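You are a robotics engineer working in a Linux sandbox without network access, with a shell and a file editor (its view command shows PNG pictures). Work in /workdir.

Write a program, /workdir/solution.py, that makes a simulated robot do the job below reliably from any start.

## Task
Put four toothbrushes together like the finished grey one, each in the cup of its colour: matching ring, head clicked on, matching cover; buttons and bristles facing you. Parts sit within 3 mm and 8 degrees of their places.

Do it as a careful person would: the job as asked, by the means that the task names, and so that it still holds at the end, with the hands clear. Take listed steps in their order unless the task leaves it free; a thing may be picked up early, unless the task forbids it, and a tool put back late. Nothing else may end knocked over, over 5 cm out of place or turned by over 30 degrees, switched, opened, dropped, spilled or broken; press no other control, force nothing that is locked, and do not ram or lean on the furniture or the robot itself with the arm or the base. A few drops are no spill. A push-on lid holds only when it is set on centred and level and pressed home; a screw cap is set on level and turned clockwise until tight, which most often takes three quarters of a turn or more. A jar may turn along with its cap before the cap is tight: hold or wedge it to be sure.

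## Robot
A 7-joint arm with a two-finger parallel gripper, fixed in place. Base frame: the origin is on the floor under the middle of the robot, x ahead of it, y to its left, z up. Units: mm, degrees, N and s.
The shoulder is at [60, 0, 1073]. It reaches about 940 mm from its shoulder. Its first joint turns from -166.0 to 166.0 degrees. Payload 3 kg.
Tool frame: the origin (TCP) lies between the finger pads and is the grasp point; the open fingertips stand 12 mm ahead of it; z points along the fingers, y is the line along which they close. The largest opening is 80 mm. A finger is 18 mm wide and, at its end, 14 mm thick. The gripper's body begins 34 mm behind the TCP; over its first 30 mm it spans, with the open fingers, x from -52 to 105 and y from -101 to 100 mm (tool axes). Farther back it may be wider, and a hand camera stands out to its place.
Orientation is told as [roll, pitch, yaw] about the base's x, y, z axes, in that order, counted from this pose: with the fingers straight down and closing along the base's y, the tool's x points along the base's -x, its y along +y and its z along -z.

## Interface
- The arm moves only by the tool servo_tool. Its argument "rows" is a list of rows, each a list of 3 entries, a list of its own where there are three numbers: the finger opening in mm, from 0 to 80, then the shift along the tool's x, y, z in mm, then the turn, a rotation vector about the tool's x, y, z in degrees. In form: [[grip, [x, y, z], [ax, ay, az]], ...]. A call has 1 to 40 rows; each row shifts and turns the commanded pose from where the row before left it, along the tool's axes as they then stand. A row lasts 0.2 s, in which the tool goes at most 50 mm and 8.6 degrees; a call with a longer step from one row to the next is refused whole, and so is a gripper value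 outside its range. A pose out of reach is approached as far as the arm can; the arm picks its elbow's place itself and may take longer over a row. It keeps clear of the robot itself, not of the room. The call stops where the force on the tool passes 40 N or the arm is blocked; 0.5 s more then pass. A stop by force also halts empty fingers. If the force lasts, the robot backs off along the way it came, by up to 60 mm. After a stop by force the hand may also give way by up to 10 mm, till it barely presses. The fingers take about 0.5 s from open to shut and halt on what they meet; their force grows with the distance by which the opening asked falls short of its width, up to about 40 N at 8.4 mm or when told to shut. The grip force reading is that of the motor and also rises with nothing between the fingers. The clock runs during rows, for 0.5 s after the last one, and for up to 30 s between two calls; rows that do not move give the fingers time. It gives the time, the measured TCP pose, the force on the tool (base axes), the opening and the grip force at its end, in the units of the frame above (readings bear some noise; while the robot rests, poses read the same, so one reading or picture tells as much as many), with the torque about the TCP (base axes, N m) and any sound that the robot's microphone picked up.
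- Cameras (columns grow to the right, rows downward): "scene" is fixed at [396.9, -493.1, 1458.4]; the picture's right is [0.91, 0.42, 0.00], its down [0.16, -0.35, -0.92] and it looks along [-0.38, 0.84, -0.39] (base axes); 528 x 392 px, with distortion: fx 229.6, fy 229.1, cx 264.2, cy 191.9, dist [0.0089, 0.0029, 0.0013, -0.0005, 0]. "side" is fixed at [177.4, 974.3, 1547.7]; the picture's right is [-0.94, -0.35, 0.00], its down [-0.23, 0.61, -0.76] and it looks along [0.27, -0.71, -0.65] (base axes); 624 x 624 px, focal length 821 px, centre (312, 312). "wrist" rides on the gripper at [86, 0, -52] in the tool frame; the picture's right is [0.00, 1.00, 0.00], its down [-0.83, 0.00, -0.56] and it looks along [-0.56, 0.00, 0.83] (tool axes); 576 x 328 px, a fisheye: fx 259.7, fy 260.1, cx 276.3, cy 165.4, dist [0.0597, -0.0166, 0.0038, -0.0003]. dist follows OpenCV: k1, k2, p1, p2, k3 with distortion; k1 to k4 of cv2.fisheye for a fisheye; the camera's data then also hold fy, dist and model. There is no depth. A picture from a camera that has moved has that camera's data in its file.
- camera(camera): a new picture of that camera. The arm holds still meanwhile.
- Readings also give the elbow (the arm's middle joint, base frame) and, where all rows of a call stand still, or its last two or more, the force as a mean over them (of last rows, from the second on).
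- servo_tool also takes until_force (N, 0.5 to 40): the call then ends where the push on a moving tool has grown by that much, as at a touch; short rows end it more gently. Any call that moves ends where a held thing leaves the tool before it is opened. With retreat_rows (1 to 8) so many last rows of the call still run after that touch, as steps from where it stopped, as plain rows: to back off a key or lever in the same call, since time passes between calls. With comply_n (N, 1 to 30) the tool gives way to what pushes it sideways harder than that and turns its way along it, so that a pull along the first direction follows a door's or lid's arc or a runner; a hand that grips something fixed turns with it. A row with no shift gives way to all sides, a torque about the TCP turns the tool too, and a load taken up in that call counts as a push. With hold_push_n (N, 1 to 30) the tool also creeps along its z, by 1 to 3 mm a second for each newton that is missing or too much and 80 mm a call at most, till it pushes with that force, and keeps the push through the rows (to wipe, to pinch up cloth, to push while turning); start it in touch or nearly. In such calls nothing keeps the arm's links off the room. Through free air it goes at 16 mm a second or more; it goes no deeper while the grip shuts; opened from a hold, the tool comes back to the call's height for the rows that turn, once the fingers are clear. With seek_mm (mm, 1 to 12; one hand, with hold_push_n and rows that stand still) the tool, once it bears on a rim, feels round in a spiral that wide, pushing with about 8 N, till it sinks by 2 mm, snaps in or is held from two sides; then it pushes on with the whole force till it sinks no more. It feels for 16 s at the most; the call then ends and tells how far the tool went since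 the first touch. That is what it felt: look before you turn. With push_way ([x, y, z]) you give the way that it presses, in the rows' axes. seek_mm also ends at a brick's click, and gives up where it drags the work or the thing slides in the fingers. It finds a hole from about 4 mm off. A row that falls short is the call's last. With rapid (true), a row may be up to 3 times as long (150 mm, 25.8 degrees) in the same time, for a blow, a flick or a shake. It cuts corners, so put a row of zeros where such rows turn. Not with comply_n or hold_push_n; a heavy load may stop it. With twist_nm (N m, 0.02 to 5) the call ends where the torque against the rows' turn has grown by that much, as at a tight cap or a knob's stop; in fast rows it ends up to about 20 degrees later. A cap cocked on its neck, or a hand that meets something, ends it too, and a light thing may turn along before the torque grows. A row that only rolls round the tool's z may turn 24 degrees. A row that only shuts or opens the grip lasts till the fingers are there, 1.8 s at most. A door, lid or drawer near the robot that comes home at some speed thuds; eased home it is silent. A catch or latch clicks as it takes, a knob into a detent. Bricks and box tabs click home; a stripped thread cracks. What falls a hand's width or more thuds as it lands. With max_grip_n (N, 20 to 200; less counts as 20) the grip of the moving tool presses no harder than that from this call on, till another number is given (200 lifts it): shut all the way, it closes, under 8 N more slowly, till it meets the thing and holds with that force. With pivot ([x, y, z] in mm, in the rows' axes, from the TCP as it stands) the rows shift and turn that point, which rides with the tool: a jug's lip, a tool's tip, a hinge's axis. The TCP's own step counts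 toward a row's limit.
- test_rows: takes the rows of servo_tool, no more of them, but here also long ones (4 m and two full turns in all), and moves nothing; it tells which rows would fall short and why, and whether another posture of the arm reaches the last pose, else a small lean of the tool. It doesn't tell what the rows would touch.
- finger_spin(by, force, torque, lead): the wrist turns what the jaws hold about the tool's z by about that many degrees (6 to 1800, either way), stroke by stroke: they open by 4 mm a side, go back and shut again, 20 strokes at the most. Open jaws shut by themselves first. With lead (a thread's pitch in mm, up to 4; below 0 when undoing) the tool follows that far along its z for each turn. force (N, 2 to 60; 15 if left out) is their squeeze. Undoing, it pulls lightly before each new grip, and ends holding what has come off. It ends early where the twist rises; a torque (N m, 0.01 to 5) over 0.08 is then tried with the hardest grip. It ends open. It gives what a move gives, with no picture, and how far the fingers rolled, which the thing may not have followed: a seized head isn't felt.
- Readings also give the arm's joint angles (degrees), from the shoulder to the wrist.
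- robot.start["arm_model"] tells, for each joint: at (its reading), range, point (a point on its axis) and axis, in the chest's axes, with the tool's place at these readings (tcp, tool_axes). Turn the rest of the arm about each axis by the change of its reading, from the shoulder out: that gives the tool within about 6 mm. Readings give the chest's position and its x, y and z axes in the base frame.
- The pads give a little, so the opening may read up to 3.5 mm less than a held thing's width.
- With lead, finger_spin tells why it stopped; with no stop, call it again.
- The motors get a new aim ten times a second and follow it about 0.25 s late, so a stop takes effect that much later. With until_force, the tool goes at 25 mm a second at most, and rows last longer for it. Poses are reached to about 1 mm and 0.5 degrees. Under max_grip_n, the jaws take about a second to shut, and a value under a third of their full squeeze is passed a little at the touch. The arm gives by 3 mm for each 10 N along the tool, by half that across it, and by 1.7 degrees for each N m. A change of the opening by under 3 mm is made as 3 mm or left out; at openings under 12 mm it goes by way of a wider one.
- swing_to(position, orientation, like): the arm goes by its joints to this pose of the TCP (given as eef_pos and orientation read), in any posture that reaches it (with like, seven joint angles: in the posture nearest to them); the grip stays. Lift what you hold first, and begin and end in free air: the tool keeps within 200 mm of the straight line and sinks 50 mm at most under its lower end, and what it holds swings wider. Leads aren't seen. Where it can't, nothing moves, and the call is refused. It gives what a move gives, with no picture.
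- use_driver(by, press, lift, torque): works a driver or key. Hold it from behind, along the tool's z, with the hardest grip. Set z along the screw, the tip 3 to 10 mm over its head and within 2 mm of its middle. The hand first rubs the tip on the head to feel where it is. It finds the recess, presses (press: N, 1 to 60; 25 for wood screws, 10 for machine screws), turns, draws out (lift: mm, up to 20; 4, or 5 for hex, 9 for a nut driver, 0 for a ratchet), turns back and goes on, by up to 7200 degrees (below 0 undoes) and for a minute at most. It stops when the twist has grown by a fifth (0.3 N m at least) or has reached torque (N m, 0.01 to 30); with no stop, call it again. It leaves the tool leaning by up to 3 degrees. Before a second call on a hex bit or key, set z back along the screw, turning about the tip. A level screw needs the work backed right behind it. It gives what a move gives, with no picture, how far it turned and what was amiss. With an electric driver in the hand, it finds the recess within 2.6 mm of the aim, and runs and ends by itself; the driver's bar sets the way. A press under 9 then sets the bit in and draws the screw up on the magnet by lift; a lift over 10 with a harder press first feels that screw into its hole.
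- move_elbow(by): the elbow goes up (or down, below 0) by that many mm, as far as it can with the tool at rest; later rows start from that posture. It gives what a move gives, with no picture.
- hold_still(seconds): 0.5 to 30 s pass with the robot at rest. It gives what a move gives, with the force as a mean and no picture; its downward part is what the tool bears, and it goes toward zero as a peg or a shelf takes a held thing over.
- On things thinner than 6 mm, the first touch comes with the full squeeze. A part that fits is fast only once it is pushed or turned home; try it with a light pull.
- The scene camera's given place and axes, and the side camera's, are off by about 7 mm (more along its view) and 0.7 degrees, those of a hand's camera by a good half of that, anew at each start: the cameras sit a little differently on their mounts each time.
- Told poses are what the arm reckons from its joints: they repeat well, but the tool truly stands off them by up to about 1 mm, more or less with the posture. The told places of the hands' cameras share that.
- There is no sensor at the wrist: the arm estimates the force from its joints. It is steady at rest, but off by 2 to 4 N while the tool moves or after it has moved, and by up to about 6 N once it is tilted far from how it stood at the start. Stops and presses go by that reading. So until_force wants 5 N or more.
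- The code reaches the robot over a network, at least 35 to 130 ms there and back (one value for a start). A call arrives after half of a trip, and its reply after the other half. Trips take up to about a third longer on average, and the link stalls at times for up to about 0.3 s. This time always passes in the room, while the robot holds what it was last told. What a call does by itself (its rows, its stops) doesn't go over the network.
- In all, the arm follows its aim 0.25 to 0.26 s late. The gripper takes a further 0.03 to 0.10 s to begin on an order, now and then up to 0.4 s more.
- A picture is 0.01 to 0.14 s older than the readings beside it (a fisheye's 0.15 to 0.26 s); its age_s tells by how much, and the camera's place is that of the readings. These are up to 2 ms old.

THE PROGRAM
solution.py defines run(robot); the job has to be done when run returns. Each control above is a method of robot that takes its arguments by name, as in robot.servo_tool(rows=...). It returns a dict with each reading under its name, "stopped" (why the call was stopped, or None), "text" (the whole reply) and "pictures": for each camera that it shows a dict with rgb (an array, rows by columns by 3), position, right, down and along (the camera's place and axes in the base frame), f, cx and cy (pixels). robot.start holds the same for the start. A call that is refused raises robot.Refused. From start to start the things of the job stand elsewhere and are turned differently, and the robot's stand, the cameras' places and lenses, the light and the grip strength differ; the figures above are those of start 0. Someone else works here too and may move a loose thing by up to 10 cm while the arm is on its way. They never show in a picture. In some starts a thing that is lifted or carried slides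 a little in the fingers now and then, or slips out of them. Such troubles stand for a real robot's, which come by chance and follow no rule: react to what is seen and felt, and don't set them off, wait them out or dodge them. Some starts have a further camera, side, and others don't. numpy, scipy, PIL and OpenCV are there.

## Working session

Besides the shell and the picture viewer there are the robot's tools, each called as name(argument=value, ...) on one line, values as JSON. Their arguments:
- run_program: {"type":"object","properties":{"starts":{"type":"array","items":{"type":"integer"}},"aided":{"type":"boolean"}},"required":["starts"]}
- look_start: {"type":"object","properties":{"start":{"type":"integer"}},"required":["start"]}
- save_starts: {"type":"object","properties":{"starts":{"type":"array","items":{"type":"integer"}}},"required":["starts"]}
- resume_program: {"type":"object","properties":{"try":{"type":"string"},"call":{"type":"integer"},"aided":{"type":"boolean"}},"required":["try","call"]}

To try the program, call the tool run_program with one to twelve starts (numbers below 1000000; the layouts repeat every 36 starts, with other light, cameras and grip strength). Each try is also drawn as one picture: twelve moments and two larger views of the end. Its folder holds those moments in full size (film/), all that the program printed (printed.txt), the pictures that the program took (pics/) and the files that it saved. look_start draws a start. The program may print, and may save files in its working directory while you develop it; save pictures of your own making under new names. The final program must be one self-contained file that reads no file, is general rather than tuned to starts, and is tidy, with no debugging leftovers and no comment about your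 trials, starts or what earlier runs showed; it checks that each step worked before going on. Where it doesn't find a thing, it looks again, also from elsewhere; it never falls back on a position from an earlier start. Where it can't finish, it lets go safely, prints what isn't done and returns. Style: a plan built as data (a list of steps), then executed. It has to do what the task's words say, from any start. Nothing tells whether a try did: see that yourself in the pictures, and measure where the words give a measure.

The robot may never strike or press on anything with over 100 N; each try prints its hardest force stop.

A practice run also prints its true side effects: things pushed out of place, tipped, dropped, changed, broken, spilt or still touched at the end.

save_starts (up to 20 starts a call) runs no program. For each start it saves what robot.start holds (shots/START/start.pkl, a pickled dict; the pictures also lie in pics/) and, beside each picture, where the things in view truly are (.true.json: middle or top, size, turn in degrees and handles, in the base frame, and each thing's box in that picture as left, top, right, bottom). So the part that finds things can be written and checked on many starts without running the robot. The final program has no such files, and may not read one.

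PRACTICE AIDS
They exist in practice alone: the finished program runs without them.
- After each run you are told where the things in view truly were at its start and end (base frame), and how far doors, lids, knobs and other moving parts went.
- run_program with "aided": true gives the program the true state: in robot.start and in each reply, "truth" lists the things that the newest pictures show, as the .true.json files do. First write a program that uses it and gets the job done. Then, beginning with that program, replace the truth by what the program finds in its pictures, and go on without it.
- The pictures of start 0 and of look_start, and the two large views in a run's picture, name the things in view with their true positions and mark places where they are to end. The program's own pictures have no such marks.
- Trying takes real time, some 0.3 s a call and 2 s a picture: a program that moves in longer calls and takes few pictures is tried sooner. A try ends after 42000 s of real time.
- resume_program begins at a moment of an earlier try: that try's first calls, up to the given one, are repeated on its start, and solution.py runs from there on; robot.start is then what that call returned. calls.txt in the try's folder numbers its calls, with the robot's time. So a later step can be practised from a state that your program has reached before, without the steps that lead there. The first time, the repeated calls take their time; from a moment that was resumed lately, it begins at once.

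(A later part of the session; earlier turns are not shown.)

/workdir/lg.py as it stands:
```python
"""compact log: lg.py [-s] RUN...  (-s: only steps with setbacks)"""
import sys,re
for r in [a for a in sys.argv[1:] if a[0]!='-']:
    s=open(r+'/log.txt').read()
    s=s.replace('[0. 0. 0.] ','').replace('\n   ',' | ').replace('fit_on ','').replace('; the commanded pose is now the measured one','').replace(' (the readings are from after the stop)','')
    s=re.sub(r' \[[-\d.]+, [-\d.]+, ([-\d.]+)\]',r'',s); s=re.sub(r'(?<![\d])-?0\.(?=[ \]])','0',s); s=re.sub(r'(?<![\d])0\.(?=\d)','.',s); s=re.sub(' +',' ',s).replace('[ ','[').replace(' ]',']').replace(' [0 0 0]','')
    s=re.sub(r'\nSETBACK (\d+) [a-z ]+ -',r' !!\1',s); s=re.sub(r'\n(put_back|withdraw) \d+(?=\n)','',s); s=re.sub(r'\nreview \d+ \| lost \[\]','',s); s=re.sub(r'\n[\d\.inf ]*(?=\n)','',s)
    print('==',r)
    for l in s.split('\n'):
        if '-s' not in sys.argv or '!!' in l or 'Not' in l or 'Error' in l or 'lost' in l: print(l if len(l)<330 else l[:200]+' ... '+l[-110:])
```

run_program(starts=[0,1,8,19,26,34], aided=true)

```text
start 0: the program ran to its end; ended at 1068 s after 556 calls; force stops 0; side effects: none; picture: runs/020_start0/film.png
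truly, at the start (base frame, mm): toothbrush handle middle [467.0, 576.0, 950.0], turned -45.0 degrees; marker ring middle [259.0, 501.0, 864.0], turned 136.0 degrees; bristle cover middle [447.0, 329.0, 874.0], turned -87.0 degrees; toothbrush handle middle [428.0, 616.0, 950.0], turned -45.0 degrees; marker ring middle [338.0, 438.0, 864.0], turned -66.0 degrees; bristle cover middle [572.0, 529.0, 874.0], turned 83.0 degrees; toothbrush handle middle [388.0, 655.0, 950.0], turned -45.0 degrees; marker ring middle [288.0, 530.0, 872.0], turned -20.0 degrees; bristle cover middle [291.0, 465.0, 874.0], turned 68.0 degrees; toothbrush handle middle [507.0, 537.0, 950.0], turned -45.0 degrees; marker ring middle [496.0, 605.0, 864.0], turned -107.0 degrees; bristle cover middle [600.0, 478.0, 874.0], turned 116.0 degrees; brush head middle [350.0, 617.0, 910.0], turned -45.0 degrees; brush head middle [389.0, 577.0, 910.0], turned -45.0 degrees; brush head middle [429.0, 538.0, 910.0], turned -45.0 degrees; brush head middle [468.0, 498.0, 910.0], turned -45.0 degrees
truly, at the end (base frame, mm): toothbrush handle middle [527.0, 421.0, 958.0], turned -43.0 degrees; marker ring middle [527.0, 421.0, 1015.0], turned -175.0 degrees; bristle cover middle [447.0, 329.0, 874.0], turned -87.0 degrees; toothbrush handle middle [562.0, 385.0, 958.0], turned -45.0 degrees; marker ring middle [562.0, 385.0, 1015.0], turned -127.0 degrees; bristle cover middle [560.0, 382.0, 1092.0], turned -45.0 degrees; toothbrush handle middle [597.0, 350.0, 958.0], turned -46.0 degrees; marker ring middle [597.0, 351.0, 1015.0], turned -20.0 degrees; bristle cover middle [595.0, 347.0, 1092.0], turned 135.0 degrees; toothbrush handle middle [632.0, 315.0, 958.0], turned -45.0 degrees;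 marker ring middle [633.0, 314.0, 1015.0], turned 104.0 degrees; bristle cover middle [629.0, 312.0, 1092.0], turned -45.0 degrees; brush head middle [560.0, 384.0, 1062.0], turned -45.0 degrees; brush head middle [595.0, 349.0, 1062.0], turned -45.0 degrees; brush head middle [630.0, 313.0, 1062.0], turned -45.0 degrees; brush head middle [296.0, 552.0, 875.0], turned 10.0 degrees

start 1: the program ran to its end; ended at 1337 s after 773 calls; force stops 0; side effects: none; picture: runs/020_start1/film.png
truly, at the start (base frame, mm): toothbrush handle middle [467.0, 506.0, 950.0], turned -45.0 degrees; marker ring middle [299.0, 413.0, 864.0], turned 89.0 degrees; bristle cover middle [304.0, 475.0, 882.0], turned 122.0 degrees; toothbrush handle middle [428.0, 545.0, 950.0], turned -45.0 degrees; marker ring middle [517.0, 511.0, 864.0], turned -134.0 degrees; bristle cover middle [267.0, 494.0, 882.0], turned 33.0 degrees; toothbrush handle middle [388.0, 585.0, 950.0], turned -45.0 degrees; marker ring middle [621.0, 366.0, 864.0], turned 142.0 degrees; bristle cover middle [511.0, 409.0, 873.0], turned -104.0 degrees; toothbrush handle middle [507.0, 466.0, 950.0], turned -45.0 degrees; marker ring middle [397.0, 429.0, 872.0], turned -40.0 degrees; bristle cover middle [414.0, 301.0, 874.0], turned 92.0 degrees; brush head middle [350.0, 546.0, 910.0], turned -45.0 degrees; brush head middle [389.0, 507.0, 910.0], turned -45.0 degrees; brush head middle [429.0, 467.0, 910.0], turned -45.0 degrees; brush head middle [468.0, 427.0, 910.0], turned -45.0 degrees
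truly, at the end (base frame, mm): toothbrush handle middle [527.0, 350.0, 958.0], turned -45.0 degrees; marker ring middle [527.0, 351.0, 1015.0], turned 121.0 degrees; bristle cover middle [525.0, 347.0, 1092.0], turned -45.0 degrees; toothbrush handle middle [562.0, 315.0, 958.0], turned -45.0 degrees; marker ring middle [517.0, 511.0, 864.0], turned -134.0 degrees; bristle cover middle [267.0, 494.0, 882.0], turned 33.0 degrees; toothbrush handle middle [597.0, 279.0, 958.0], turned -46.0 degrees; marker ring middle [598.0, 278.0, 1015.0], turned -105.0 degrees; bristle cover middle [511.0, 409.0, 873.0], turned -110.0 degrees; toothbrush handle middle [632.0, 243.0, 958.0], turned -45.0 degrees; marker ring middle [633.0, 244.0, 1015.0], turned -67.0 degrees; bristle cover middle [630.0, 240.0, 1092.0], turned 135.0 degrees; brush head middle [350.0, 546.0, 910.0], turned -45.0 degrees; brush head middle [525.0, 348.0, 1062.0], turned -44.0 degrees; brush head middle [595.0, 277.0, 1062.0], turned -45.0 degrees; brush head middle [630.0, 242.0, 1062.0], turned -45.0 degrees

start 8: the program ran to its end; ended at 965 s after 479 calls; force stops 0; side effects: none; picture: runs/020_start8/film.png
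truly, at the start (base frame, mm): toothbrush handle middle [467.0, 576.0, 950.0], turned -45.0 degrees; marker ring middle [259.0, 561.0, 872.0], turned -87.0 degrees; bristle cover middle [337.0, 549.0, 882.0], turned -102.0 degrees; toothbrush handle middle [428.0, 616.0, 950.0], turned -45.0 degrees; marker ring middle [472.0, 312.0, 864.0], turned 103.0 degrees; bristle cover middle [597.0, 505.0, 874.0], turned 21.0 degrees; toothbrush handle middle [388.0, 655.0, 950.0], turned -45.0 degrees; marker ring middle [330.0, 491.0, 872.0], turned 118.0 degrees; bristle cover middle [479.0, 450.0, 869.0], turned -4.0 degrees; toothbrush handle middle [507.0, 537.0, 950.0], turned -45.0 degrees; marker ring middle [453.0, 357.0, 864.0], turned -149.0 degrees; bristle cover middle [303.0, 626.0, 874.0], turned 140.0 degrees; brush head middle [350.0, 617.0, 910.0], turned -45.0 degrees; brush head middle [389.0, 577.0, 910.0], turned -45.0 degrees; brush head middle [429.0, 538.0, 910.0], turned -45.0 degrees; brush head middle [468.0, 498.0, 910.0], turned -45.0 degrees
truly, at the end (base frame, mm): toothbrush handle middle [526.0, 420.0, 958.0], turned -45.0 degrees; marker ring middle [526.0, 421.0, 1015.0], turned -86.0 degrees; bristle cover middle [524.0, 417.0, 1092.0], turned -45.0 degrees; toothbrush handle middle [562.0, 385.0, 958.0], turned -46.0 degrees; marker ring middle [563.0, 386.0, 1015.0], turned 133.0 degrees; bristle cover middle [559.0, 383.0, 1092.0], turned 135.0 degrees; toothbrush handle middle [597.0, 350.0, 958.0], turned -45.0 degrees; marker ring middle [597.0, 351.0, 1015.0], turned 113.0 degrees; bristle cover middle [595.0, 347.0, 1092.0], turned -45.0 degrees; toothbrush handle middle [633.0, 315.0, 958.0], turned -45.0 degrees;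 marker ring middle [633.0, 316.0, 1015.0], turned 136.0 degrees; bristle cover middle [630.0, 312.0, 1092.0], turned 135.0 degrees; brush head middle [524.0, 418.0, 1062.0], turned -45.0 degrees; brush head middle [561.0, 383.0, 1062.0], turned -45.0 degrees; brush head middle [595.0, 348.0, 1062.0], turned -45.0 degrees; brush head middle [631.0, 313.0, 1062.0], turned -45.0 degrees

start 19: the program ran to its end; ended at 897 s after 437 calls; force stops 0; side effects: none; picture: runs/020_start19/film.png
truly, at the start (base frame, mm): toothbrush handle middle [609.0, 506.0, 950.0], turned -45.0 degrees; marker ring middle [569.0, 397.0, 872.0], turned 120.0 degrees; bristle cover middle [399.0, 426.0, 874.0], turned -57.0 degrees; toothbrush handle middle [569.0, 545.0, 950.0], turned -45.0 degrees; marker ring middle [464.0, 520.0, 872.0], turned 120.0 degrees; bristle cover middle [665.0, 213.0, 874.0], turned 150.0 degrees; toothbrush handle middle [530.0, 585.0, 950.0], turned -45.0 degrees; marker ring middle [520.0, 342.0, 870.0], turned -45.0 degrees; bristle cover middle [795.0, 352.0, 874.0], turned -25.0 degrees; toothbrush handle middle [648.0, 466.0, 950.0], turned -45.0 degrees; marker ring middle [488.0, 365.0, 864.0], turned 46.0 degrees; bristle cover middle [770.0, 392.0, 874.0], turned 122.0 degrees; brush head middle [491.0, 546.0, 910.0], turned -45.0 degrees; brush head middle [531.0, 507.0, 910.0], turned -45.0 degrees; brush head middle [570.0, 467.0, 910.0], turned -45.0 degrees; brush head middle [610.0, 427.0, 910.0], turned -45.0 degrees
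truly, at the end (base frame, mm): toothbrush handle middle [668.0, 350.0, 958.0], turned -45.0 degrees; marker ring middle [668.0, 350.0, 1015.0], turned 121.0 degrees; bristle cover middle [665.0, 347.0, 1092.0], turned -45.0 degrees; toothbrush handle middle [703.0, 314.0, 958.0], turned -45.0 degrees; marker ring middle [704.0, 314.0, 1015.0], turned -105.0 degrees; bristle cover middle [700.0, 312.0, 1092.0], turned 135.0 degrees; toothbrush handle middle [738.0, 279.0, 958.0], turned -45.0 degrees; marker ring middle [738.0, 278.0, 1015.0], turned 75.0 degrees; bristle cover middle [735.0, 276.0, 1092.0], turned -45.0 degrees; toothbrush handle middle [775.0, 244.0, 958.0], turned -45.0 degrees; marker ring middle [775.0, 245.0, 1015.0], turned 179.0 degrees; bristle cover middle [771.0, 242.0, 1092.0], turned -45.0 degrees; brush head middle [666.0, 348.0, 1062.0], turned -45.0 degrees; brush head middle [701.0, 312.0, 1062.0], turned -45.0 degrees; brush head middle [737.0, 277.0, 1062.0], turned -45.0 degrees; brush head middle [773.0, 243.0, 1062.0], turned -45.0 degrees

start 26: the program ran to its end; ended at 11 s after 6 calls; force stops 0; side effects: none; picture: runs/020_start26/film.png
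truly, at the start (base frame, mm): toothbrush handle middle [538.0, 506.0, 950.0], turned -45.0 degrees; marker ring middle [436.0, 479.0, 872.0], turned 69.0 degrees; bristle cover middle [716.0, 378.0, 874.0], turned 97.0 degrees; toothbrush handle middle [498.0, 545.0, 950.0], turned -45.0 degrees; marker ring middle [415.0, 345.0, 864.0], turned -82.0 degrees; bristle cover middle [382.0, 389.0, 874.0], turned -138.0 degrees; toothbrush handle middle [459.0, 585.0, 950.0], turned -45.0 degrees; marker ring middle [484.0, 383.0, 872.0], turned -148.0 degrees; bristle cover middle [535.0, 365.0, 870.0], turned 41.0 degrees; toothbrush handle middle [578.0, 466.0, 950.0], turned -45.0 degrees; marker ring middle [349.0, 429.0, 864.0], turned 86.0 degrees; bristle cover middle [581.0, 519.0, 874.0], turned -134.0 degrees; brush head middle [420.0, 546.0, 910.0], turned -45.0 degrees; brush head middle [460.0, 507.0, 910.0], turned -45.0 degrees; brush head middle [499.0, 467.0, 910.0], turned -45.0 degrees; brush head middle [539.0, 428.0, 910.0], turned -45.0 degrees
truly, at the end (base frame, mm): toothbrush handle middle [538.0, 506.0, 950.0], turned -45.0 degrees; marker ring middle [436.0, 479.0, 872.0], turned 69.0 degrees; bristle cover middle [716.0, 378.0, 874.0], turned 97.0 degrees; toothbrush handle middle [498.0, 545.0, 950.0], turned -45.0 degrees; marker ring middle [415.0, 345.0, 864.0], turned -82.0 degrees; bristle cover middle [382.0, 389.0, 874.0], turned -138.0 degrees; toothbrush handle middle [459.0, 585.0, 950.0], turned -45.0 degrees; marker ring middle [484.0, 383.0, 872.0], turned -148.0 degrees; bristle cover middle [535.0, 365.0, 870.0], turned 41.0 degrees; toothbrush handle middle [578.0, 466.0, 950.0], turned -45.0 degrees; marker ring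 middle [349.0, 429.0, 864.0], turned 86.0 degrees; bristle cover middle [581.0, 519.0, 874.0], turned -134.0 degrees; brush head middle [420.0, 546.0, 910.0], turned -45.0 degrees; brush head middle [460.0, 507.0, 910.0], turned -45.0 degrees; brush head middle [499.0, 467.0, 910.0], turned -45.0 degrees; brush head middle [539.0, 428.0, 910.0], turned -45.0 degrees

start 34: the program ran to its end; ended at 792 s after 391 calls; force stops 0; side effects: none; picture: runs/020_start34/film.png
truly, at the start (base frame, mm): toothbrush handle middle [573.0, 541.0, 950.0], turned -45.0 degrees; marker ring middle [587.0, 276.0, 864.0], turned 70.0 degrees; bristle cover middle [395.0, 431.0, 874.0], turned 26.0 degrees; toothbrush handle middle [534.0, 581.0, 950.0], turned -45.0 degrees; marker ring middle [699.0, 471.0, 864.0], turned -118.0 degrees; bristle cover middle [414.0, 486.0, 882.0], turned 102.0 degrees; toothbrush handle middle [494.0, 620.0, 950.0], turned -45.0 degrees; marker ring middle [414.0, 552.0, 872.0], turned 10.0 degrees; bristle cover middle [552.0, 308.0, 874.0], turned -90.0 degrees; toothbrush handle middle [613.0, 501.0, 950.0], turned -45.0 degrees; marker ring middle [356.0, 533.0, 869.0], turned -128.0 degrees; bristle cover middle [467.0, 357.0, 874.0], turned -30.0 degrees; brush head middle [456.0, 582.0, 910.0], turned -45.0 degrees; brush head middle [495.0, 542.0, 910.0], turned -45.0 degrees; brush head middle [535.0, 502.0, 910.0], turned -45.0 degrees; brush head middle [575.0, 463.0, 910.0], turned -45.0 degrees
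truly, at the end (base frame, mm): toothbrush handle middle [633.0, 386.0, 958.0], turned -45.0 degrees; marker ring middle [633.0, 386.0, 1015.0], turned 80.0 degrees; bristle cover middle [629.0, 383.0, 1092.0], turned 135.0 degrees; toothbrush handle middle [668.0, 350.0, 958.0], turned -45.0 degrees; marker ring middle [667.0, 351.0, 1015.0], turned 111.0 degrees; bristle cover middle [666.0, 347.0, 1092.0], turned 135.0 degrees; toothbrush handle middle [703.0, 315.0, 958.0], turned -45.0 degrees; marker ring middle [704.0, 315.0, 1015.0], turned 3.0 degrees; bristle cover middle [700.0, 312.0, 1092.0], turned 135.0 degrees; toothbrush handle middle [738.0, 279.0, 958.0], turned -45.0 degrees; marker ring middle [738.0, 280.0, 1015.0], turned 143.0 degrees; bristle cover middle [735.0, 276.0, 1092.0], turned -45.0 degrees; brush head middle [631.0, 384.0, 1062.0], turned -45.0 degrees; brush head middle [666.0, 348.0, 1062.0], turned -45.0 degrees; brush head middle [701.0, 313.0, 1062.0], turned -45.0 degrees; brush head middle [737.0, 277.0, 1062.0], turned -45.0 degrees
```

```bash
cd /workdir && wc -l src/*.py && cat runs/020_start26/log.txt | tail -30 && python lg.py -s runs/020_start{0,1,8,19,34}
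```

```text
  170 src/a_base.py
  431 src/b_view.py
  139 src/c_arm.py
  190 src/d_room.py
  342 src/e_scene.py
  331 src/f_work.py
 1603 total
explore 0
SETBACK 6 explore - the arm fell short (out of reach)
Not done: the parts were not found.
== runs/020_start0
review 314 | lost ['white head']
set_aside pink cover 485 | grasp 34 23 [(233, 20), (90, 20)] !!493 something is in the way of the fingers
review 493 | elbow 95 45 | lost []
Not done: the teal brush lacks its head, cover.
== runs/020_start1
set_aside yellow cover 150 | elbow 100 47 !!158 there is no room to grasp it
teal cover teal 283 !!288 it is not where it was
review 288 | lost ['teal cover']
review 537 | elbow 82 42 | lost []
review 625 | elbow 76 43 | lost []
review 713 | elbow 81 42 | lost []
Not done: the yellow brush lacks its cover.
Not done: the pink brush lacks its ring, head, cover.
== runs/020_start8
yellow cover yellow 314 !!319 there is no room to grasp it
== runs/020_start19
set_aside yellow ring 124 | grasp 140 14 [(41, 34), (205, 35)] | w 17.8 !!148 there is no room to grasp it
== runs/020_start34
```

```bash
cd /workdir && cat src/a_base.py src/b_view.py
```

```text
"""Assemble four toothbrushes in the cups of their colours.

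The wrist camera surveys the worktop and part models are fitted to the outlines in its pictures.
A plan (a list of steps) is built from that and then executed. Every step looks at its part again,
picks a grasp that clears the surroundings, and is checked by touch and by sight.
Units are mm, degrees and N; poses are 4 x 4 matrices in the base frame.
"""
import itertools
from collections import Counter, namedtuple
from dataclasses import dataclass, replace

import cv2
import numpy as np
from numpy.linalg import inv, norm
from scipy import ndimage, optimize
from scipy.spatial.transform import Rotation

# ---------------------------------------------------------------- geometry

X, Y, Z = np.eye(3)


def unit(v):
    return v / (norm(v, axis=-1, keepdims=True) + 1e-12)


def shift(v):
    pose = np.eye(4)
    pose[:3, 3] = v
    return pose


def turn(rotvec):
    pose = np.eye(4)
    pose[:3, :3] = cv2.Rodrigues(np.radians(rotvec, dtype=float))[0]
    return pose


def turn_about(point, rotvec):
    return shift(point) @ turn(rotvec) @ shift(-point)


def rotvec_of(pose):
    return Rotation.from_matrix(pose[:3, :3]).as_rotvec(degrees=True)


def tilt_between(a, b):
    """The shortest rotation vector that takes direction a to direction b."""
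    axis = np.cross(a, b)
    return unit(axis) * np.degrees(np.arctan2(norm(axis), a @ b))


def moved_to(pose, position):
    return shift(position - pose[:3, 3]) @ pose


def apply(pose, points):
    return points @ pose[:3, :3].T + pose[:3, 3]


def bearing(v):
    return np.degrees(np.arctan2(v[1], v[0]))


def heading(angle):
    return turn(angle * Z)[:3, 0]


def wrap(angle):
    return (angle + 180) % 360 - 180


def lattice(*axes):
    return np.stack(np.meshgrid(*axes, indexing="ij"), -1).astype(float)


def box(xs, ys, zs):
    return lattice(xs, ys, zs).reshape(-1, 3)


def lathe(*profile):
    """Points of a round body, from (radius, height) pairs."""
    angles = np.linspace(0, 2 * np.pi, 36, endpoint=False)
    return np.array([(r * np.cos(a), r * np.sin(a), z) for r, z in profile for a in angles])


# ---------------------------------------------------------------- parts

COLOURS = ("yellow", "pink", "teal", "blue")

# A part's frame has its origin under its foot, z along its axis and its front towards -y.
#   pieces: its convex bodies, whose outline shows above the height `hidden` while it stands
#   extras: further bodies that only take up room
#   marks:  flat patches of another tint, with the way that they face; the first is on its front
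#   seat:   where its foot belongs on the part below it, and `entry`: how far it slides on
Shape = namedtuple("Shape", "size pieces hidden extras marks seat entry", defaults=(-1, [], [], (0, 0, 0), 0))
Mark = namedtuple("Mark", "tint corners normal")
SHAPES = {
    "cup": Shape((38, 38, 26), [lathe((17.5, 0), (19.2, 26))], hidden=16),
    "handle": Shape((27, 27, 135), [lathe((13.5, 0), (13.5, 105), (12.9, 115), (12, 122), (11, 131), (9.7, 135))],
                    hidden=36, extras=[lathe((4, 135), (4, 166))],
                    marks=[Mark("white", box((-6, 6), (-14.2, -12.3), (53, 103)), -Y)],
                    entry=27),
    "ring": Shape((19, 19, 9), [lathe((9.5, 0), (9.5, 9))], seat=(0, 0, 135), entry=31),
    "head": Shape((14, 14, 84), [lathe((7, 0), (7, 24), (4, 36))],
                  extras=[box((-6.3, 6.3), (-12, 3), (60, 84))],
                  marks=[Mark("blue", box((-1.8, 1.8), (-12, -11.5), (63.5, 81.3)), -Y),
                         Mark("blue", box((-1.8, 1.8), (-12, -3.2), (80.5, 81.3)), Z)],
                  seat=(0, 0, 9), entry=22),
    "cover": Shape((17.5, 20.8, 28.8), [box((-8.75, 8.75), (-10.4, 10.4), (0, 28.8))],
                   seat=(0, -4.5, 57.6), entry=27),
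}
KINDS = tuple(SHAPES)  # from the bottom up
NECK = lathe((3.5, 38), (3.5, 58))  # of a head; it shows well only when that lies


@dataclass(eq=False)
class Part:
    kind: str
    colour: str
    pose: np.ndarray
    match: float = 0.0  # the share of its outline that the last fit found

    def __str__(self):
        return f"{self.colour} {self.kind}"

    @property
    def shape(self):
        return SHAPES[self.kind]

    @property
    def foot(self):
        return self.pose[:3, 3]

    @property
    def axis(self):
        return self.pose[:3, 2]

    @property
    def centre(self):
        return self.foot + self.axis * self.shape.size[2] / 2

    @property
    def upright(self):
        return self.axis[2] > .995

    @property
    def fallen(self):
        return self.axis[2] < .8

    @property
    def small(self):
        return self.kind in ("ring", "cover")

    @property
    def tint(self):
        return "pale" if self.colour == "white" and self.fallen else self.colour

    @property
    def bodies(self):
        return [apply(self.pose, body) for body in self.shape.pieces + self.shape.extras]

    def turned(self, rotvec):
        """Its pose after a turn about its centre."""
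        return turn_about(self.centre, rotvec) @ self.pose

    def seat_on(self, below):
        return below.pose @ shift(self.shape.seat)


# ---------------------------------------------------------------- pictures

def ramp(x, low, high):
    return np.clip((x - low) / (high - low), 0, 1)


# How much a pixel is of a tint, from a = log(red / green) and b = log(blue / green), both taken
# against the worktop.
TINTS = {
    "yellow": lambda a, b: ramp(-b, .3, .65) * ramp(a, .6, .4),
    "pink": lambda a, b: ramp(a + b / 2, .1, .3) * ramp(b + a / 3, -.05, .08),
    "teal": lambda a, b: ramp(-a, .12, .32) * ramp(b + a / 2, .12, 0),
    "blue": lambda a, b: ramp(b - a, .22, .45) * ramp(b + a / 2, 0, .1) * ramp(-a, 0, .1),
    "white": lambda a, b: ramp(np.hypot(a + .02, b - .03), .26, .1),
    "wood": lambda a, b: ramp(np.hypot(a - .13, (b + .28) * .6), .14, .06),
}


def chroma(rgb):
    level = np.log(rgb + np.float32(4))
    return level[..., ::2] - level[..., 1:2]


def sample(image, pixels):
    flat = pixels.reshape(len(pixels), -1, 2).astype(np.float32)
    values = cv2.remap(image, flat, None, cv2.INTER_LINEAR, borderMode=cv2.BORDER_REPLICATE)
    return values.reshape(pixels.shape[:-1] + image.shape[2:]).astype(np.float32)


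def told_pose(picture):
    pose = shift(picture["position"])
    axes = np.column_stack([picture[name] for name in ("right", "down", "along")])
    pose[:3, :3] = Rotation.from_matrix(axes).as_matrix()
    return pose


class Camera:
    """What is learnt about the wrist camera: its pose on the tool and its colour cast."""

    def __init__(self, picture, tool):
        self.told_mount = self.mount = inv(tool) @ told_pose(picture)
        self.cast = np.ones(3, np.float32)

    def learn_cast(self, views):
        pixels = np.concatenate([view.rgb[view.clear][::7] for view in views])
        bright = pixels[:, 2] >= np.percentile(pixels[:, 2], 70)
        self.cast = np.exp(np.insert(np.median(chroma(pixels[bright]), axis=0), 1, 0))

    def learn_place(self, views):
        """Shift the mount until the edges of the dark finger pads fall where they are seen."""
        view = views[-1]
        grey = np.median([v.rgb.mean(2) for v in views], axis=0).astype(np.float32)
        half = view.opening / 2
        edges = [((8.75, half + 2, 9.45), (8.75, half + 7, 9.45), Z),
                 ((-8.75, half + 2, -5.47), (-8.75, half + 6, -5.47), -Z),
                 ((8.75, half + 9.38, -3), (8.75, half + 9.38, 7), Y),
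                 ((-8.75, half + .1, -4), (-8.75, half + .1, -2), -Y)]
        sides = np.array([(1, 1, 1), (1, -1, 1)])
        points = np.concatenate([np.linspace(a, b, 6) * s for a, b, _ in edges for s in sides])
        outward = np.repeat([n * s for _, _, n in edges for s in sides], 6, axis=0)

        def misfit(offsets, width):
            at = points - np.reshape(offsets, (-1, 1, 3))
            inner, outer = (sample(grey, view.project(apply(view.tool, at + k * width * outward)))
                            for k in (-1, 1))
            return ((inner - outer) / (inner + outer + 40) ** .5).mean(1)

        offsets = box(*[np.arange(-12, 12.1, 1.0)] * 3)
        rough = offsets[misfit(offsets, 1.5).argmin()]
        simplex = rough + np.vstack([np.zeros(3), np.eye(3)]) * .5
        best = optimize.minimize(lambda offset: misfit(offset, .6)[0], rough, method="Nelder-Mead",
                                 options={"initial_simplex": simplex, "xatol": .02})
        self.mount = shift(best.x) @ self.mount


class View:
    """One picture of the wrist camera, with its fisheye geometry."""

    def __init__(self, picture, opening, camera):
        self.rgb = np.ascontiguousarray(picture["rgb"], np.uint8)
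        self.tool = told_pose(picture) @ inv(camera.told_mount)
        self.opening, self.camera = opening, camera
        self.focal = np.array([picture["f"], picture["fy"]])
        self.middle = np.array([picture["cx"], picture["cy"]])
        self.lens = np.append(np.asarray(picture["dist"])[3::-1], 1)
        self.inside, self.clear = self._masks()
        self._tints = {}

    @property
    def pose(self):
        return self.tool @ self.camera.mount

    def tint(self, colour):
        if colour not in self._tints:
            self._tints[colour] = self._paleness() if colour == "pale" else self._hue(colour)
        return self._tints[colour]

    def _hue(self, colour):
        return TINTS[colour](*cv2.split(cv2.GaussianBlur(chroma(self.rgb / self.camera.cast), (0, 0), .7)))

    def _paleness(self):
        """Pale is what is white, and brighter or cooler than what lies around it."""
        level = np.log(self.rgb + np.float32(4))
        pale = cv2.GaussianBlur(2 * level[..., 2] - level[..., 0], (0, 0), .7)
        around = cv2.medianBlur(np.clip(pale * 40, 0, 255).astype(np.uint8), 81) / np.float32(40)
        return self.tint("white") * np.clip((pale - around) / .3, 0, 1.5)

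    def project(self, points):
        pose = self.pose
        local = (points - pose[:3, 3]) @ pose[:3, :3]
        radius = np.hypot(local[..., 0], local[..., 1]) + 1e-9
        angle = np.arctan2(radius, local[..., 2])
        scale = angle * np.polyval(self.lens, np.minimum(angle, 1.5) ** 2) / radius
        return local[..., :2] * scale[..., None] * self.focal + self.middle

    def ray(self, pixel):
        flat = (pixel - self.middle) / self.focal
        angle = norm(flat)
        for _ in range(6):
            angle = norm(flat) / np.polyval(self.lens, angle ** 2)
        return self.pose[:3, :3] @ np.append(unit(flat) * np.sin(angle), np.cos(angle))

    def _masks(self):
        """The pixels inside the lens circle, and those of them that the hand does not cover."""
        mask = np.zeros(self.rgb.shape[:2], np.uint8)
        cv2.circle(mask, self.middle.astype(int), int(1.1 * self.focal[0]), 1, -1)
        mask = np.pad(mask[5:-26, 5:-5], ((5, 26), (5, 5)))
        inside = mask > 0
        half = self.opening / 2
        finger = np.vstack([box((-13, 13), (half - 4, half + 16), (13,)),
                            box((-15, 15), (half - 4, half + 32), (-20, -45))])
        for side in (1, -1):
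            pixels = self.project(apply(self.tool, finger * (1, side, 1)))
            cv2.fillConvexPoly(mask, cv2.convexHull(pixels.astype(np.int32)), 0)
        return inside, mask > 0

    def shows(self, pixels, held=False):
        mask = self.inside if held else self.clear
        columns, rows = (np.clip(pixels[..., k], 0, mask.shape[1 - k] - 1).astype(int) for k in (0, 1))
        return mask[rows, columns]

    def outline(self, body):
        """Points along the outline of a convex body, their pixels and their outward normals."""
        rays = body - self.pose[:3, 3]
        ahead = unit(rays.mean(0))
        across = unit(np.cross(ahead, self.pose[:3, 1]))
        flat = rays @ np.column_stack([across, np.cross(ahead, across)]) / (rays @ ahead)[:, None]
        hull = cv2.convexHull((flat * 1000).astype(np.float32), returnPoints=False)[:, 0]
        loop = body[np.append(hull, hull[0])]
        lengths = np.append(0, np.cumsum(norm(np.diff(self.project(loop), axis=0), axis=1)))
        stations = np.linspace(.3, lengths[-1], int(np.clip(lengths[-1] / 2, 12, 120)), endpoint=False)
        points, onward = (np.column_stack([np.interp(stations + step, lengths, c) for c in loop.T])
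                          for step in (0, .05))
        pixels = self.project(points)
        normals = unit(self.project(onward) - pixels)[:, ::-1] * (1, -1)
        return points, pixels, normals * np.sign(((pixels - pixels.mean(0)) * normals).sum())

    def slopes(self, points, normals):
        """The pixels that each point moves along its normal for a mm along x, y and z."""
        moved = self.project(points + .01 * np.eye(3)[:, None]) - self.project(points)
        return (moved * normals).sum(2).T * 100

    def edges(self, pixels, normals, colour, reach):
        """How far along each normal the colour ends, in pixels, and whether it clearly does."""
        steps = np.arange(-reach - 4, reach + 4.1, .5)
        across = pixels[:, None] + steps[:, None] * normals[:, None]
        strips = sample(self.rgb, across)
        kernel = np.sign(np.arange(6, -7, -1)) / 6
        drop = ndimage.correlate1d(sample(self.tint(colour), across), kernel, axis=1)[:, 8:-8]
        at = (drop - .01 * abs(steps[8:-8])).argmax(1) + 8
        for _ in range(2):
            window = strips[np.arange(len(at))[:, None], at[:, None] + np.arange(-5, 6)]
            window = window - window[:, -2:].mean(1, keepdims=True)
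            step = window[:, :2].mean(1, keepdims=True)
            filled = np.clip((window * step).sum(2) / ((step ** 2).sum(2) + 1e-6), -.2, 1.2)
            offsets = steps[at] + (filled[:, 1:-1].sum(1) - 4.5) / 2
            at = np.clip(np.rint((offsets - steps[0]) * 2).astype(int), 5, len(steps) - 6)
        return offsets, drop.max(1) > .45


# ---------------------------------------------------------------- fitting and finding

# How far a pose may be off: three shifts and three turns.
LOOSE = (20, 20, 20, 30, 30, 30)
LEVEL = (20, 20, 20, .02, .02, 30)
SIDEWAYS = (20, 20, .02, .02, .02, .02)
WIDE = (8, 6, 4, 3, 2, 2)  # how many pixels away edges are looked for, round by round


def facing(part, mark, view):
    """How squarely a mark faces the camera."""
    return unit(apply(inv(part.pose), view.pose[:3, 3]) - mark.corners.mean(0)) @ mark.normal


def outline_errors(part, view, reach, held=False):
    """The outline points found in a view, their errors in pixels, the pixels that each one moves
    for a mm of shift, and how many points were looked for."""
    if not view.shows(view.project(part.centre), held=True):
        return np.zeros((0, 3)), np.zeros(0), np.zeros((0, 3)), 0
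    bodies = [(part.tint, piece) for piece in part.shape.pieces]
    if part.tint == "pale":
        bodies.append((part.tint, NECK))
    if part.tint == "white":  # too faint against the worktop to go by alone
        bodies += [mark[:2] for mark in part.shape.marks if facing(part, mark, view) > .3]
    results = []
    for colour, body in bodies:
        points, pixels, normals = view.outline(apply(part.pose, body))
        results.append((points, pixels, normals, *view.edges(pixels, normals, colour, reach)))
    points, pixels, normals, errors, found = (np.concatenate(column) for column in zip(*results))
    wanted = view.shows(pixels, held) & (part.fallen | ((points - part.foot) @ part.axis > part.shape.hidden))
    found &= wanted
    return points[found], errors[found], view.slopes(points, normals)[found], wanted.sum()


def motion_slopes(points, slopes, frame):
    """Pixels per mm and per degree of a motion of the points along and about a frame's axes."""
    turns = np.radians(np.cross(points - frame[:3, 3], slopes))
    return np.hstack([slopes @ frame[:3, :3], turns @ frame[:3, :3]])


def motion(step):
    return shift(step[:3]) @ turn(step[3:6])


def rate(part, views, held=False):
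    """The share of a part's outline that is where its pose says, in the better half of the views."""
    shares = []
    for view in views:
        _, errors, slopes, wanted = outline_errors(part, view, 2, held)
        if wanted > 8:
            shares.append((abs(errors) < .6 + .4 * norm(slopes, axis=1)).sum() / wanted)
    return np.mean(sorted(shares)[len(shares) // 3:]) if shares else 0.0


def fit(parts, views, freedom, reaches=(6, 4, 3, 2, 2), axes=np.eye(4), held=False, calibrate=False):
    """Move the parts, and with `calibrate` the camera's mount, until the outlines match the views.

    `freedom` is counted along `axes`. A seventh unknown of each part takes up the blur of its edge.
    """
    mount_freedom = (.3, .3, .02, 1, 1, 1) if calibrate else (1e-4,) * 6
    stiffness = np.concatenate([np.tile([*freedom, .1], len(parts)), mount_freedom]) ** -2.0
    total = np.zeros(len(stiffness))
    for reach in reaches:
        matrix, pull = np.diag(stiffness), -stiffness * total
        frames = [moved_to(axes, part.centre) for part in parts]
        for (k, part), view in itertools.product(enumerate(parts), views):
            points, errors, slopes, wanted = outline_errors(part, view, reach, held)
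            if len(errors) <= .15 * wanted:
                continue
            errors = errors - total[7 * k + 6]
            rows = np.column_stack([motion_slopes(points, slopes, frames[k]), np.ones(len(errors)),
                                    -motion_slopes(points, slopes, view.tool)])
            weighted = rows.T / (1 + (errors / (reach ** 2 / 8)) ** 2)
            index = np.r_[7 * k:7 * k + 7, -6:0]
            matrix[np.ix_(index, index)] += weighted @ rows
            pull[index] += weighted @ errors
        step = np.linalg.solve(matrix, pull)
        total += step
        for k, part in enumerate(parts):
            change = frames[k] @ motion(step[7 * k:]) @ inv(frames[k])
            part.pose = change @ part.pose
            if part.kind != "cover":  # a round outline tells nothing of the spin
                part.pose = part.turned(-(rotvec_of(change) @ part.axis) * part.axis)
        if calibrate:
            views[0].camera.mount = motion(step[-6:]) @ views[0].camera.mount
    for part in parts:
        part.match = rate(part, views, held)


def nearest_views(views, point, count):
    showing = [view for view in views if view.shows(view.project(point))]
    return sorted(showing, key=lambda view: norm(view.pose[:3, 3] - point))[:count]


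def votes(views, points, colours):
    """For each colour, the share of the views in which each point has it."""
    tints = np.zeros((len(colours),) + points.shape[:-1], np.float32)
    count = np.zeros(points.shape[:-1], np.float32)
    for view in views:
        pixels = view.project(points)
        shown = view.shows(pixels)
        count += shown
        for k, colour in enumerate(colours):
            tints[k] += shown * sample(view.tint(colour), pixels)
    return tints / np.maximum(count, min(3, len(views)))


def peaks(share, points, radii, height):
    """The places where votes between two radii, over some height, stand out; the plainest first."""
    cell, layer = norm(points[1, 0, 0] - points[0, 0, 0]), norm(points[0, 0, 1] - points[0, 0, 0])
    distance = norm(lattice(*[np.arange(-12, 13)] * 2), axis=-1) * cell
    lump, around = ((low <= distance) & (distance <= high) for low, high in (radii, radii[1] + np.array([4, 13])))
    contrast = cv2.filter2D(share, -1, lump / lump.sum() - around / around.sum())
    contrast = ndimage.uniform_filter1d(contrast, int(height / layer) | 1, mode="constant")
    window = [int(18 / cell) | 1] * 2 + [int((height + 20) / layer) | 1]
    best = (contrast == ndimage.maximum_filter(contrast, window)) & (contrast > .12)
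    return points[best][np.argsort(-contrast[best])]


# The attitudes in which each kind of part may rest, from which fits are started.
STANDING = [np.eye(4)]
RESTING = {
    "ring": STANDING + [turn(a * Z) @ turn(90 * X) for a in range(0, 180, 45)]
    + [turn(a * Z) @ turn(40 * X) for a in range(0, 360, 90)],
    "cover": [turn(a * Z) @ turn(side) for side in (0 * X, 90 * X, 90 * Y) for a in range(0, 180, 45)],
}


def best_of(trials):
    return max(trials, key=lambda trial: trial.match)


def recognise(kind, colour, place, attitudes, views):
    """The best fit of such a part with its centre near a place."""
    views, rough = nearest_views(views, place, 8), SIDEWAYS if kind == "head" else LEVEL
    middle = shift(-Z * SHAPES[kind].size[2] / 2)
    trials = [Part(kind, colour, shift(place) @ attitude @ middle) for attitude in attitudes]
    fit(trials, views, rough, (7, 5, 3))
    trials = sorted(trials, key=lambda trial: -trial.match)[:4]
    fit(trials, views, LOOSE if trials[0].small else rough, (4, 3, 3, 2, 2))
    return best_of(trials)


def recognise_fallen(kind, colour, place, views):
    """The best fit of a long part that lies or leans through a place."""
    views = nearest_views(views, place, 8)
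    width, _, length = SHAPES[kind].size
    along = np.linspace(4, length - 4, 12)
    probes = np.vstack([box((0, -width / 2 - 5, width / 2 + 5), (0,), along), box((0,), (0,), (-8, length + 8))])
    poses = np.array([turn(angle * Z) @ turn(tilt * X)
                      for angle in range(0, 360, 5) for tilt in (12, 24, 36, 48, 60, 72, 81, 88)])
    poses = np.vstack([shift(place) @ poses @ shift(-height * Z) for height in along])
    points = probes @ poses[:, :3, :3].transpose(0, 2, 1) + poses[:, None, :3, 3]
    part = Part(kind, colour, poses[-1])
    scores = votes(views, points, [part.tint])[0] ** 2 @ np.repeat((1, -.5, -1), (12, 24, 2))
    part.pose = poses[scores.argmax()]
    settle(part, views)
    return part


def levelled(part):
    """A copy of a part, tipped onto the face that it is nearest to resting on."""
    faces = np.vstack([part.pose[:3, :3].T, -part.pose[:3, :3].T])
    if part.kind != "cover":
        faces = np.array([part.axis, -part.axis, unit(Z - part.axis * part.axis[2])])
    return replace(part, pose=part.turned(tilt_between(faces[faces[:, 2].argmax()], Z)))


def settle(part, views):
    """Fit a resting part anew, from about where it was."""
    best = fit_resting(part, views) if part.small or not part.fallen else part
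    if part.small and best.match < .75:
        afresh = recognise(part.kind, part.colour, best.centre, RESTING[part.kind], views)
        best = best_of([best, fit_resting(afresh, views)])
    if not (part.small or best.upright):
        best = fit_tipped(best, views)
    part.pose, part.match = best.pose, best.match
    if (part.kind == "ring" and part.axis[2] < 0
            or part.kind == "cover" and end_brightness(part, 1, views) < end_brightness(part, 0, views)):
        part.pose = part.turned(180 * part.pose[:3, 0])


def fit_resting(part, views):
    """A part is taken to be on one of its faces unless a lean fits clearly better."""
    leaning = replace(part)
    fit([leaning], views, LOOSE, WIDE)
    trials = [levelled(part), levelled(leaning)]
    lean = norm(rotvec_of(inv(leaning.pose) @ trials[1].pose))
    if part.kind == "head" and part.upright:
        fit(trials[:1], views, SIDEWAYS, WIDE)
        del trials[1]
    else:
        fit(trials, views, LEVEL, WIDE)
    best = best_of(trials)
    return leaning if lean > (15 if part.kind == "ring" else 6) and leaning.match > best.match + .08 else best


def fit_tipped(part, views):
    """A long part that leans or lies: try it shifted lengthwise and end for end. Its foot is plain."""
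    poses = [part.pose]
    if part.fallen:
        poses.append(part.turned(180 * unit(np.cross(part.axis, Z))))
        poses = [pose @ turn((bearing(pose[2]) + 90) * Z) for pose in poses]
    trials = [replace(part, pose=pose @ shift(along * Z)) for pose in poses for along in (0, -9, 9)]
    fit(trials, views, LOOSE, WIDE)
    foot = box((-4, 0, 4), (0,), range(3, 33, 4))
    return max(trials, key=lambda trial: trial.match * votes(views, apply(trial.pose, foot), [part.tint]).mean()
               ** part.fallen)


def end_brightness(cover, end, views):
    """How bright a cover's foot (0) or top (1) is against the rest of it; the open end is dark."""
    patch = apply(cover.pose, box((-3, 0, 3), (-4, 0, 4), (end * 28.8,)))
    whole = apply(cover.pose, box((-7, 0, 7), (-9, 0, 9), (4, 11, 18, 25)))
    ratios = [np.mean(sample(view.rgb, view.project(patch))) / np.mean(sample(view.rgb, view.project(whole)))
              for view in nearest_views(views, cover.centre, 10)
              if unit(view.pose[:3, 3] - cover.centre) @ cover.axis * (2 * end - 1) > .4]
    return np.median(ratios) if ratios else .6


def face(part, views):
    """Spin a handle or a head to where the mark on its front is seen; tells whether it is."""
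    mark = part.shape.marks[0]
    inner = box(*np.linspace(mark.corners[0], mark.corners[-1], 6)[1:-1].T)
    trials = [replace(part, pose=part.pose @ turn(spin * Z)) for spin in range(0, 360, 6)]
    for trial in trials:
        seen, weight = 0, .2
        for view in views:
            pixels = view.project(apply(trial.pose, inner))
            square = ramp(facing(trial, mark, view), .2, .7) * view.shows(pixels).all()
            seen, weight = seen + square * sample(view.tint(mark.tint), pixels).mean(), weight + square
        trial.match = seen / weight
    best = max(trials, key=lambda trial: trial.match)
    if best.match > .2:
        part.pose = best.pose
    return best.match > .2


def spin_error(handle, view):
    """By how many degrees the button panel is further round than the handle's pose says."""
    mark, spin = handle.shape.marks[0], 0.0
    for reach in (8, 4, 2):
        points, pixels, normals = view.outline(apply(handle.pose @ turn(spin * Z), mark.corners))
        errors, found = view.edges(pixels, -normals, handle.colour, reach)
        slopes = motion_slopes(points, view.slopes(points, -normals), handle.pose)[:, 5]
        sides = [found & (side * slopes > .5 * abs(slopes).max()) for side in (1, -1)]
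        if min(side.sum() for side in sides) > 4:
            spin += np.mean([np.median(errors[side] / slopes[side]) for side in sides])
    return spin
```

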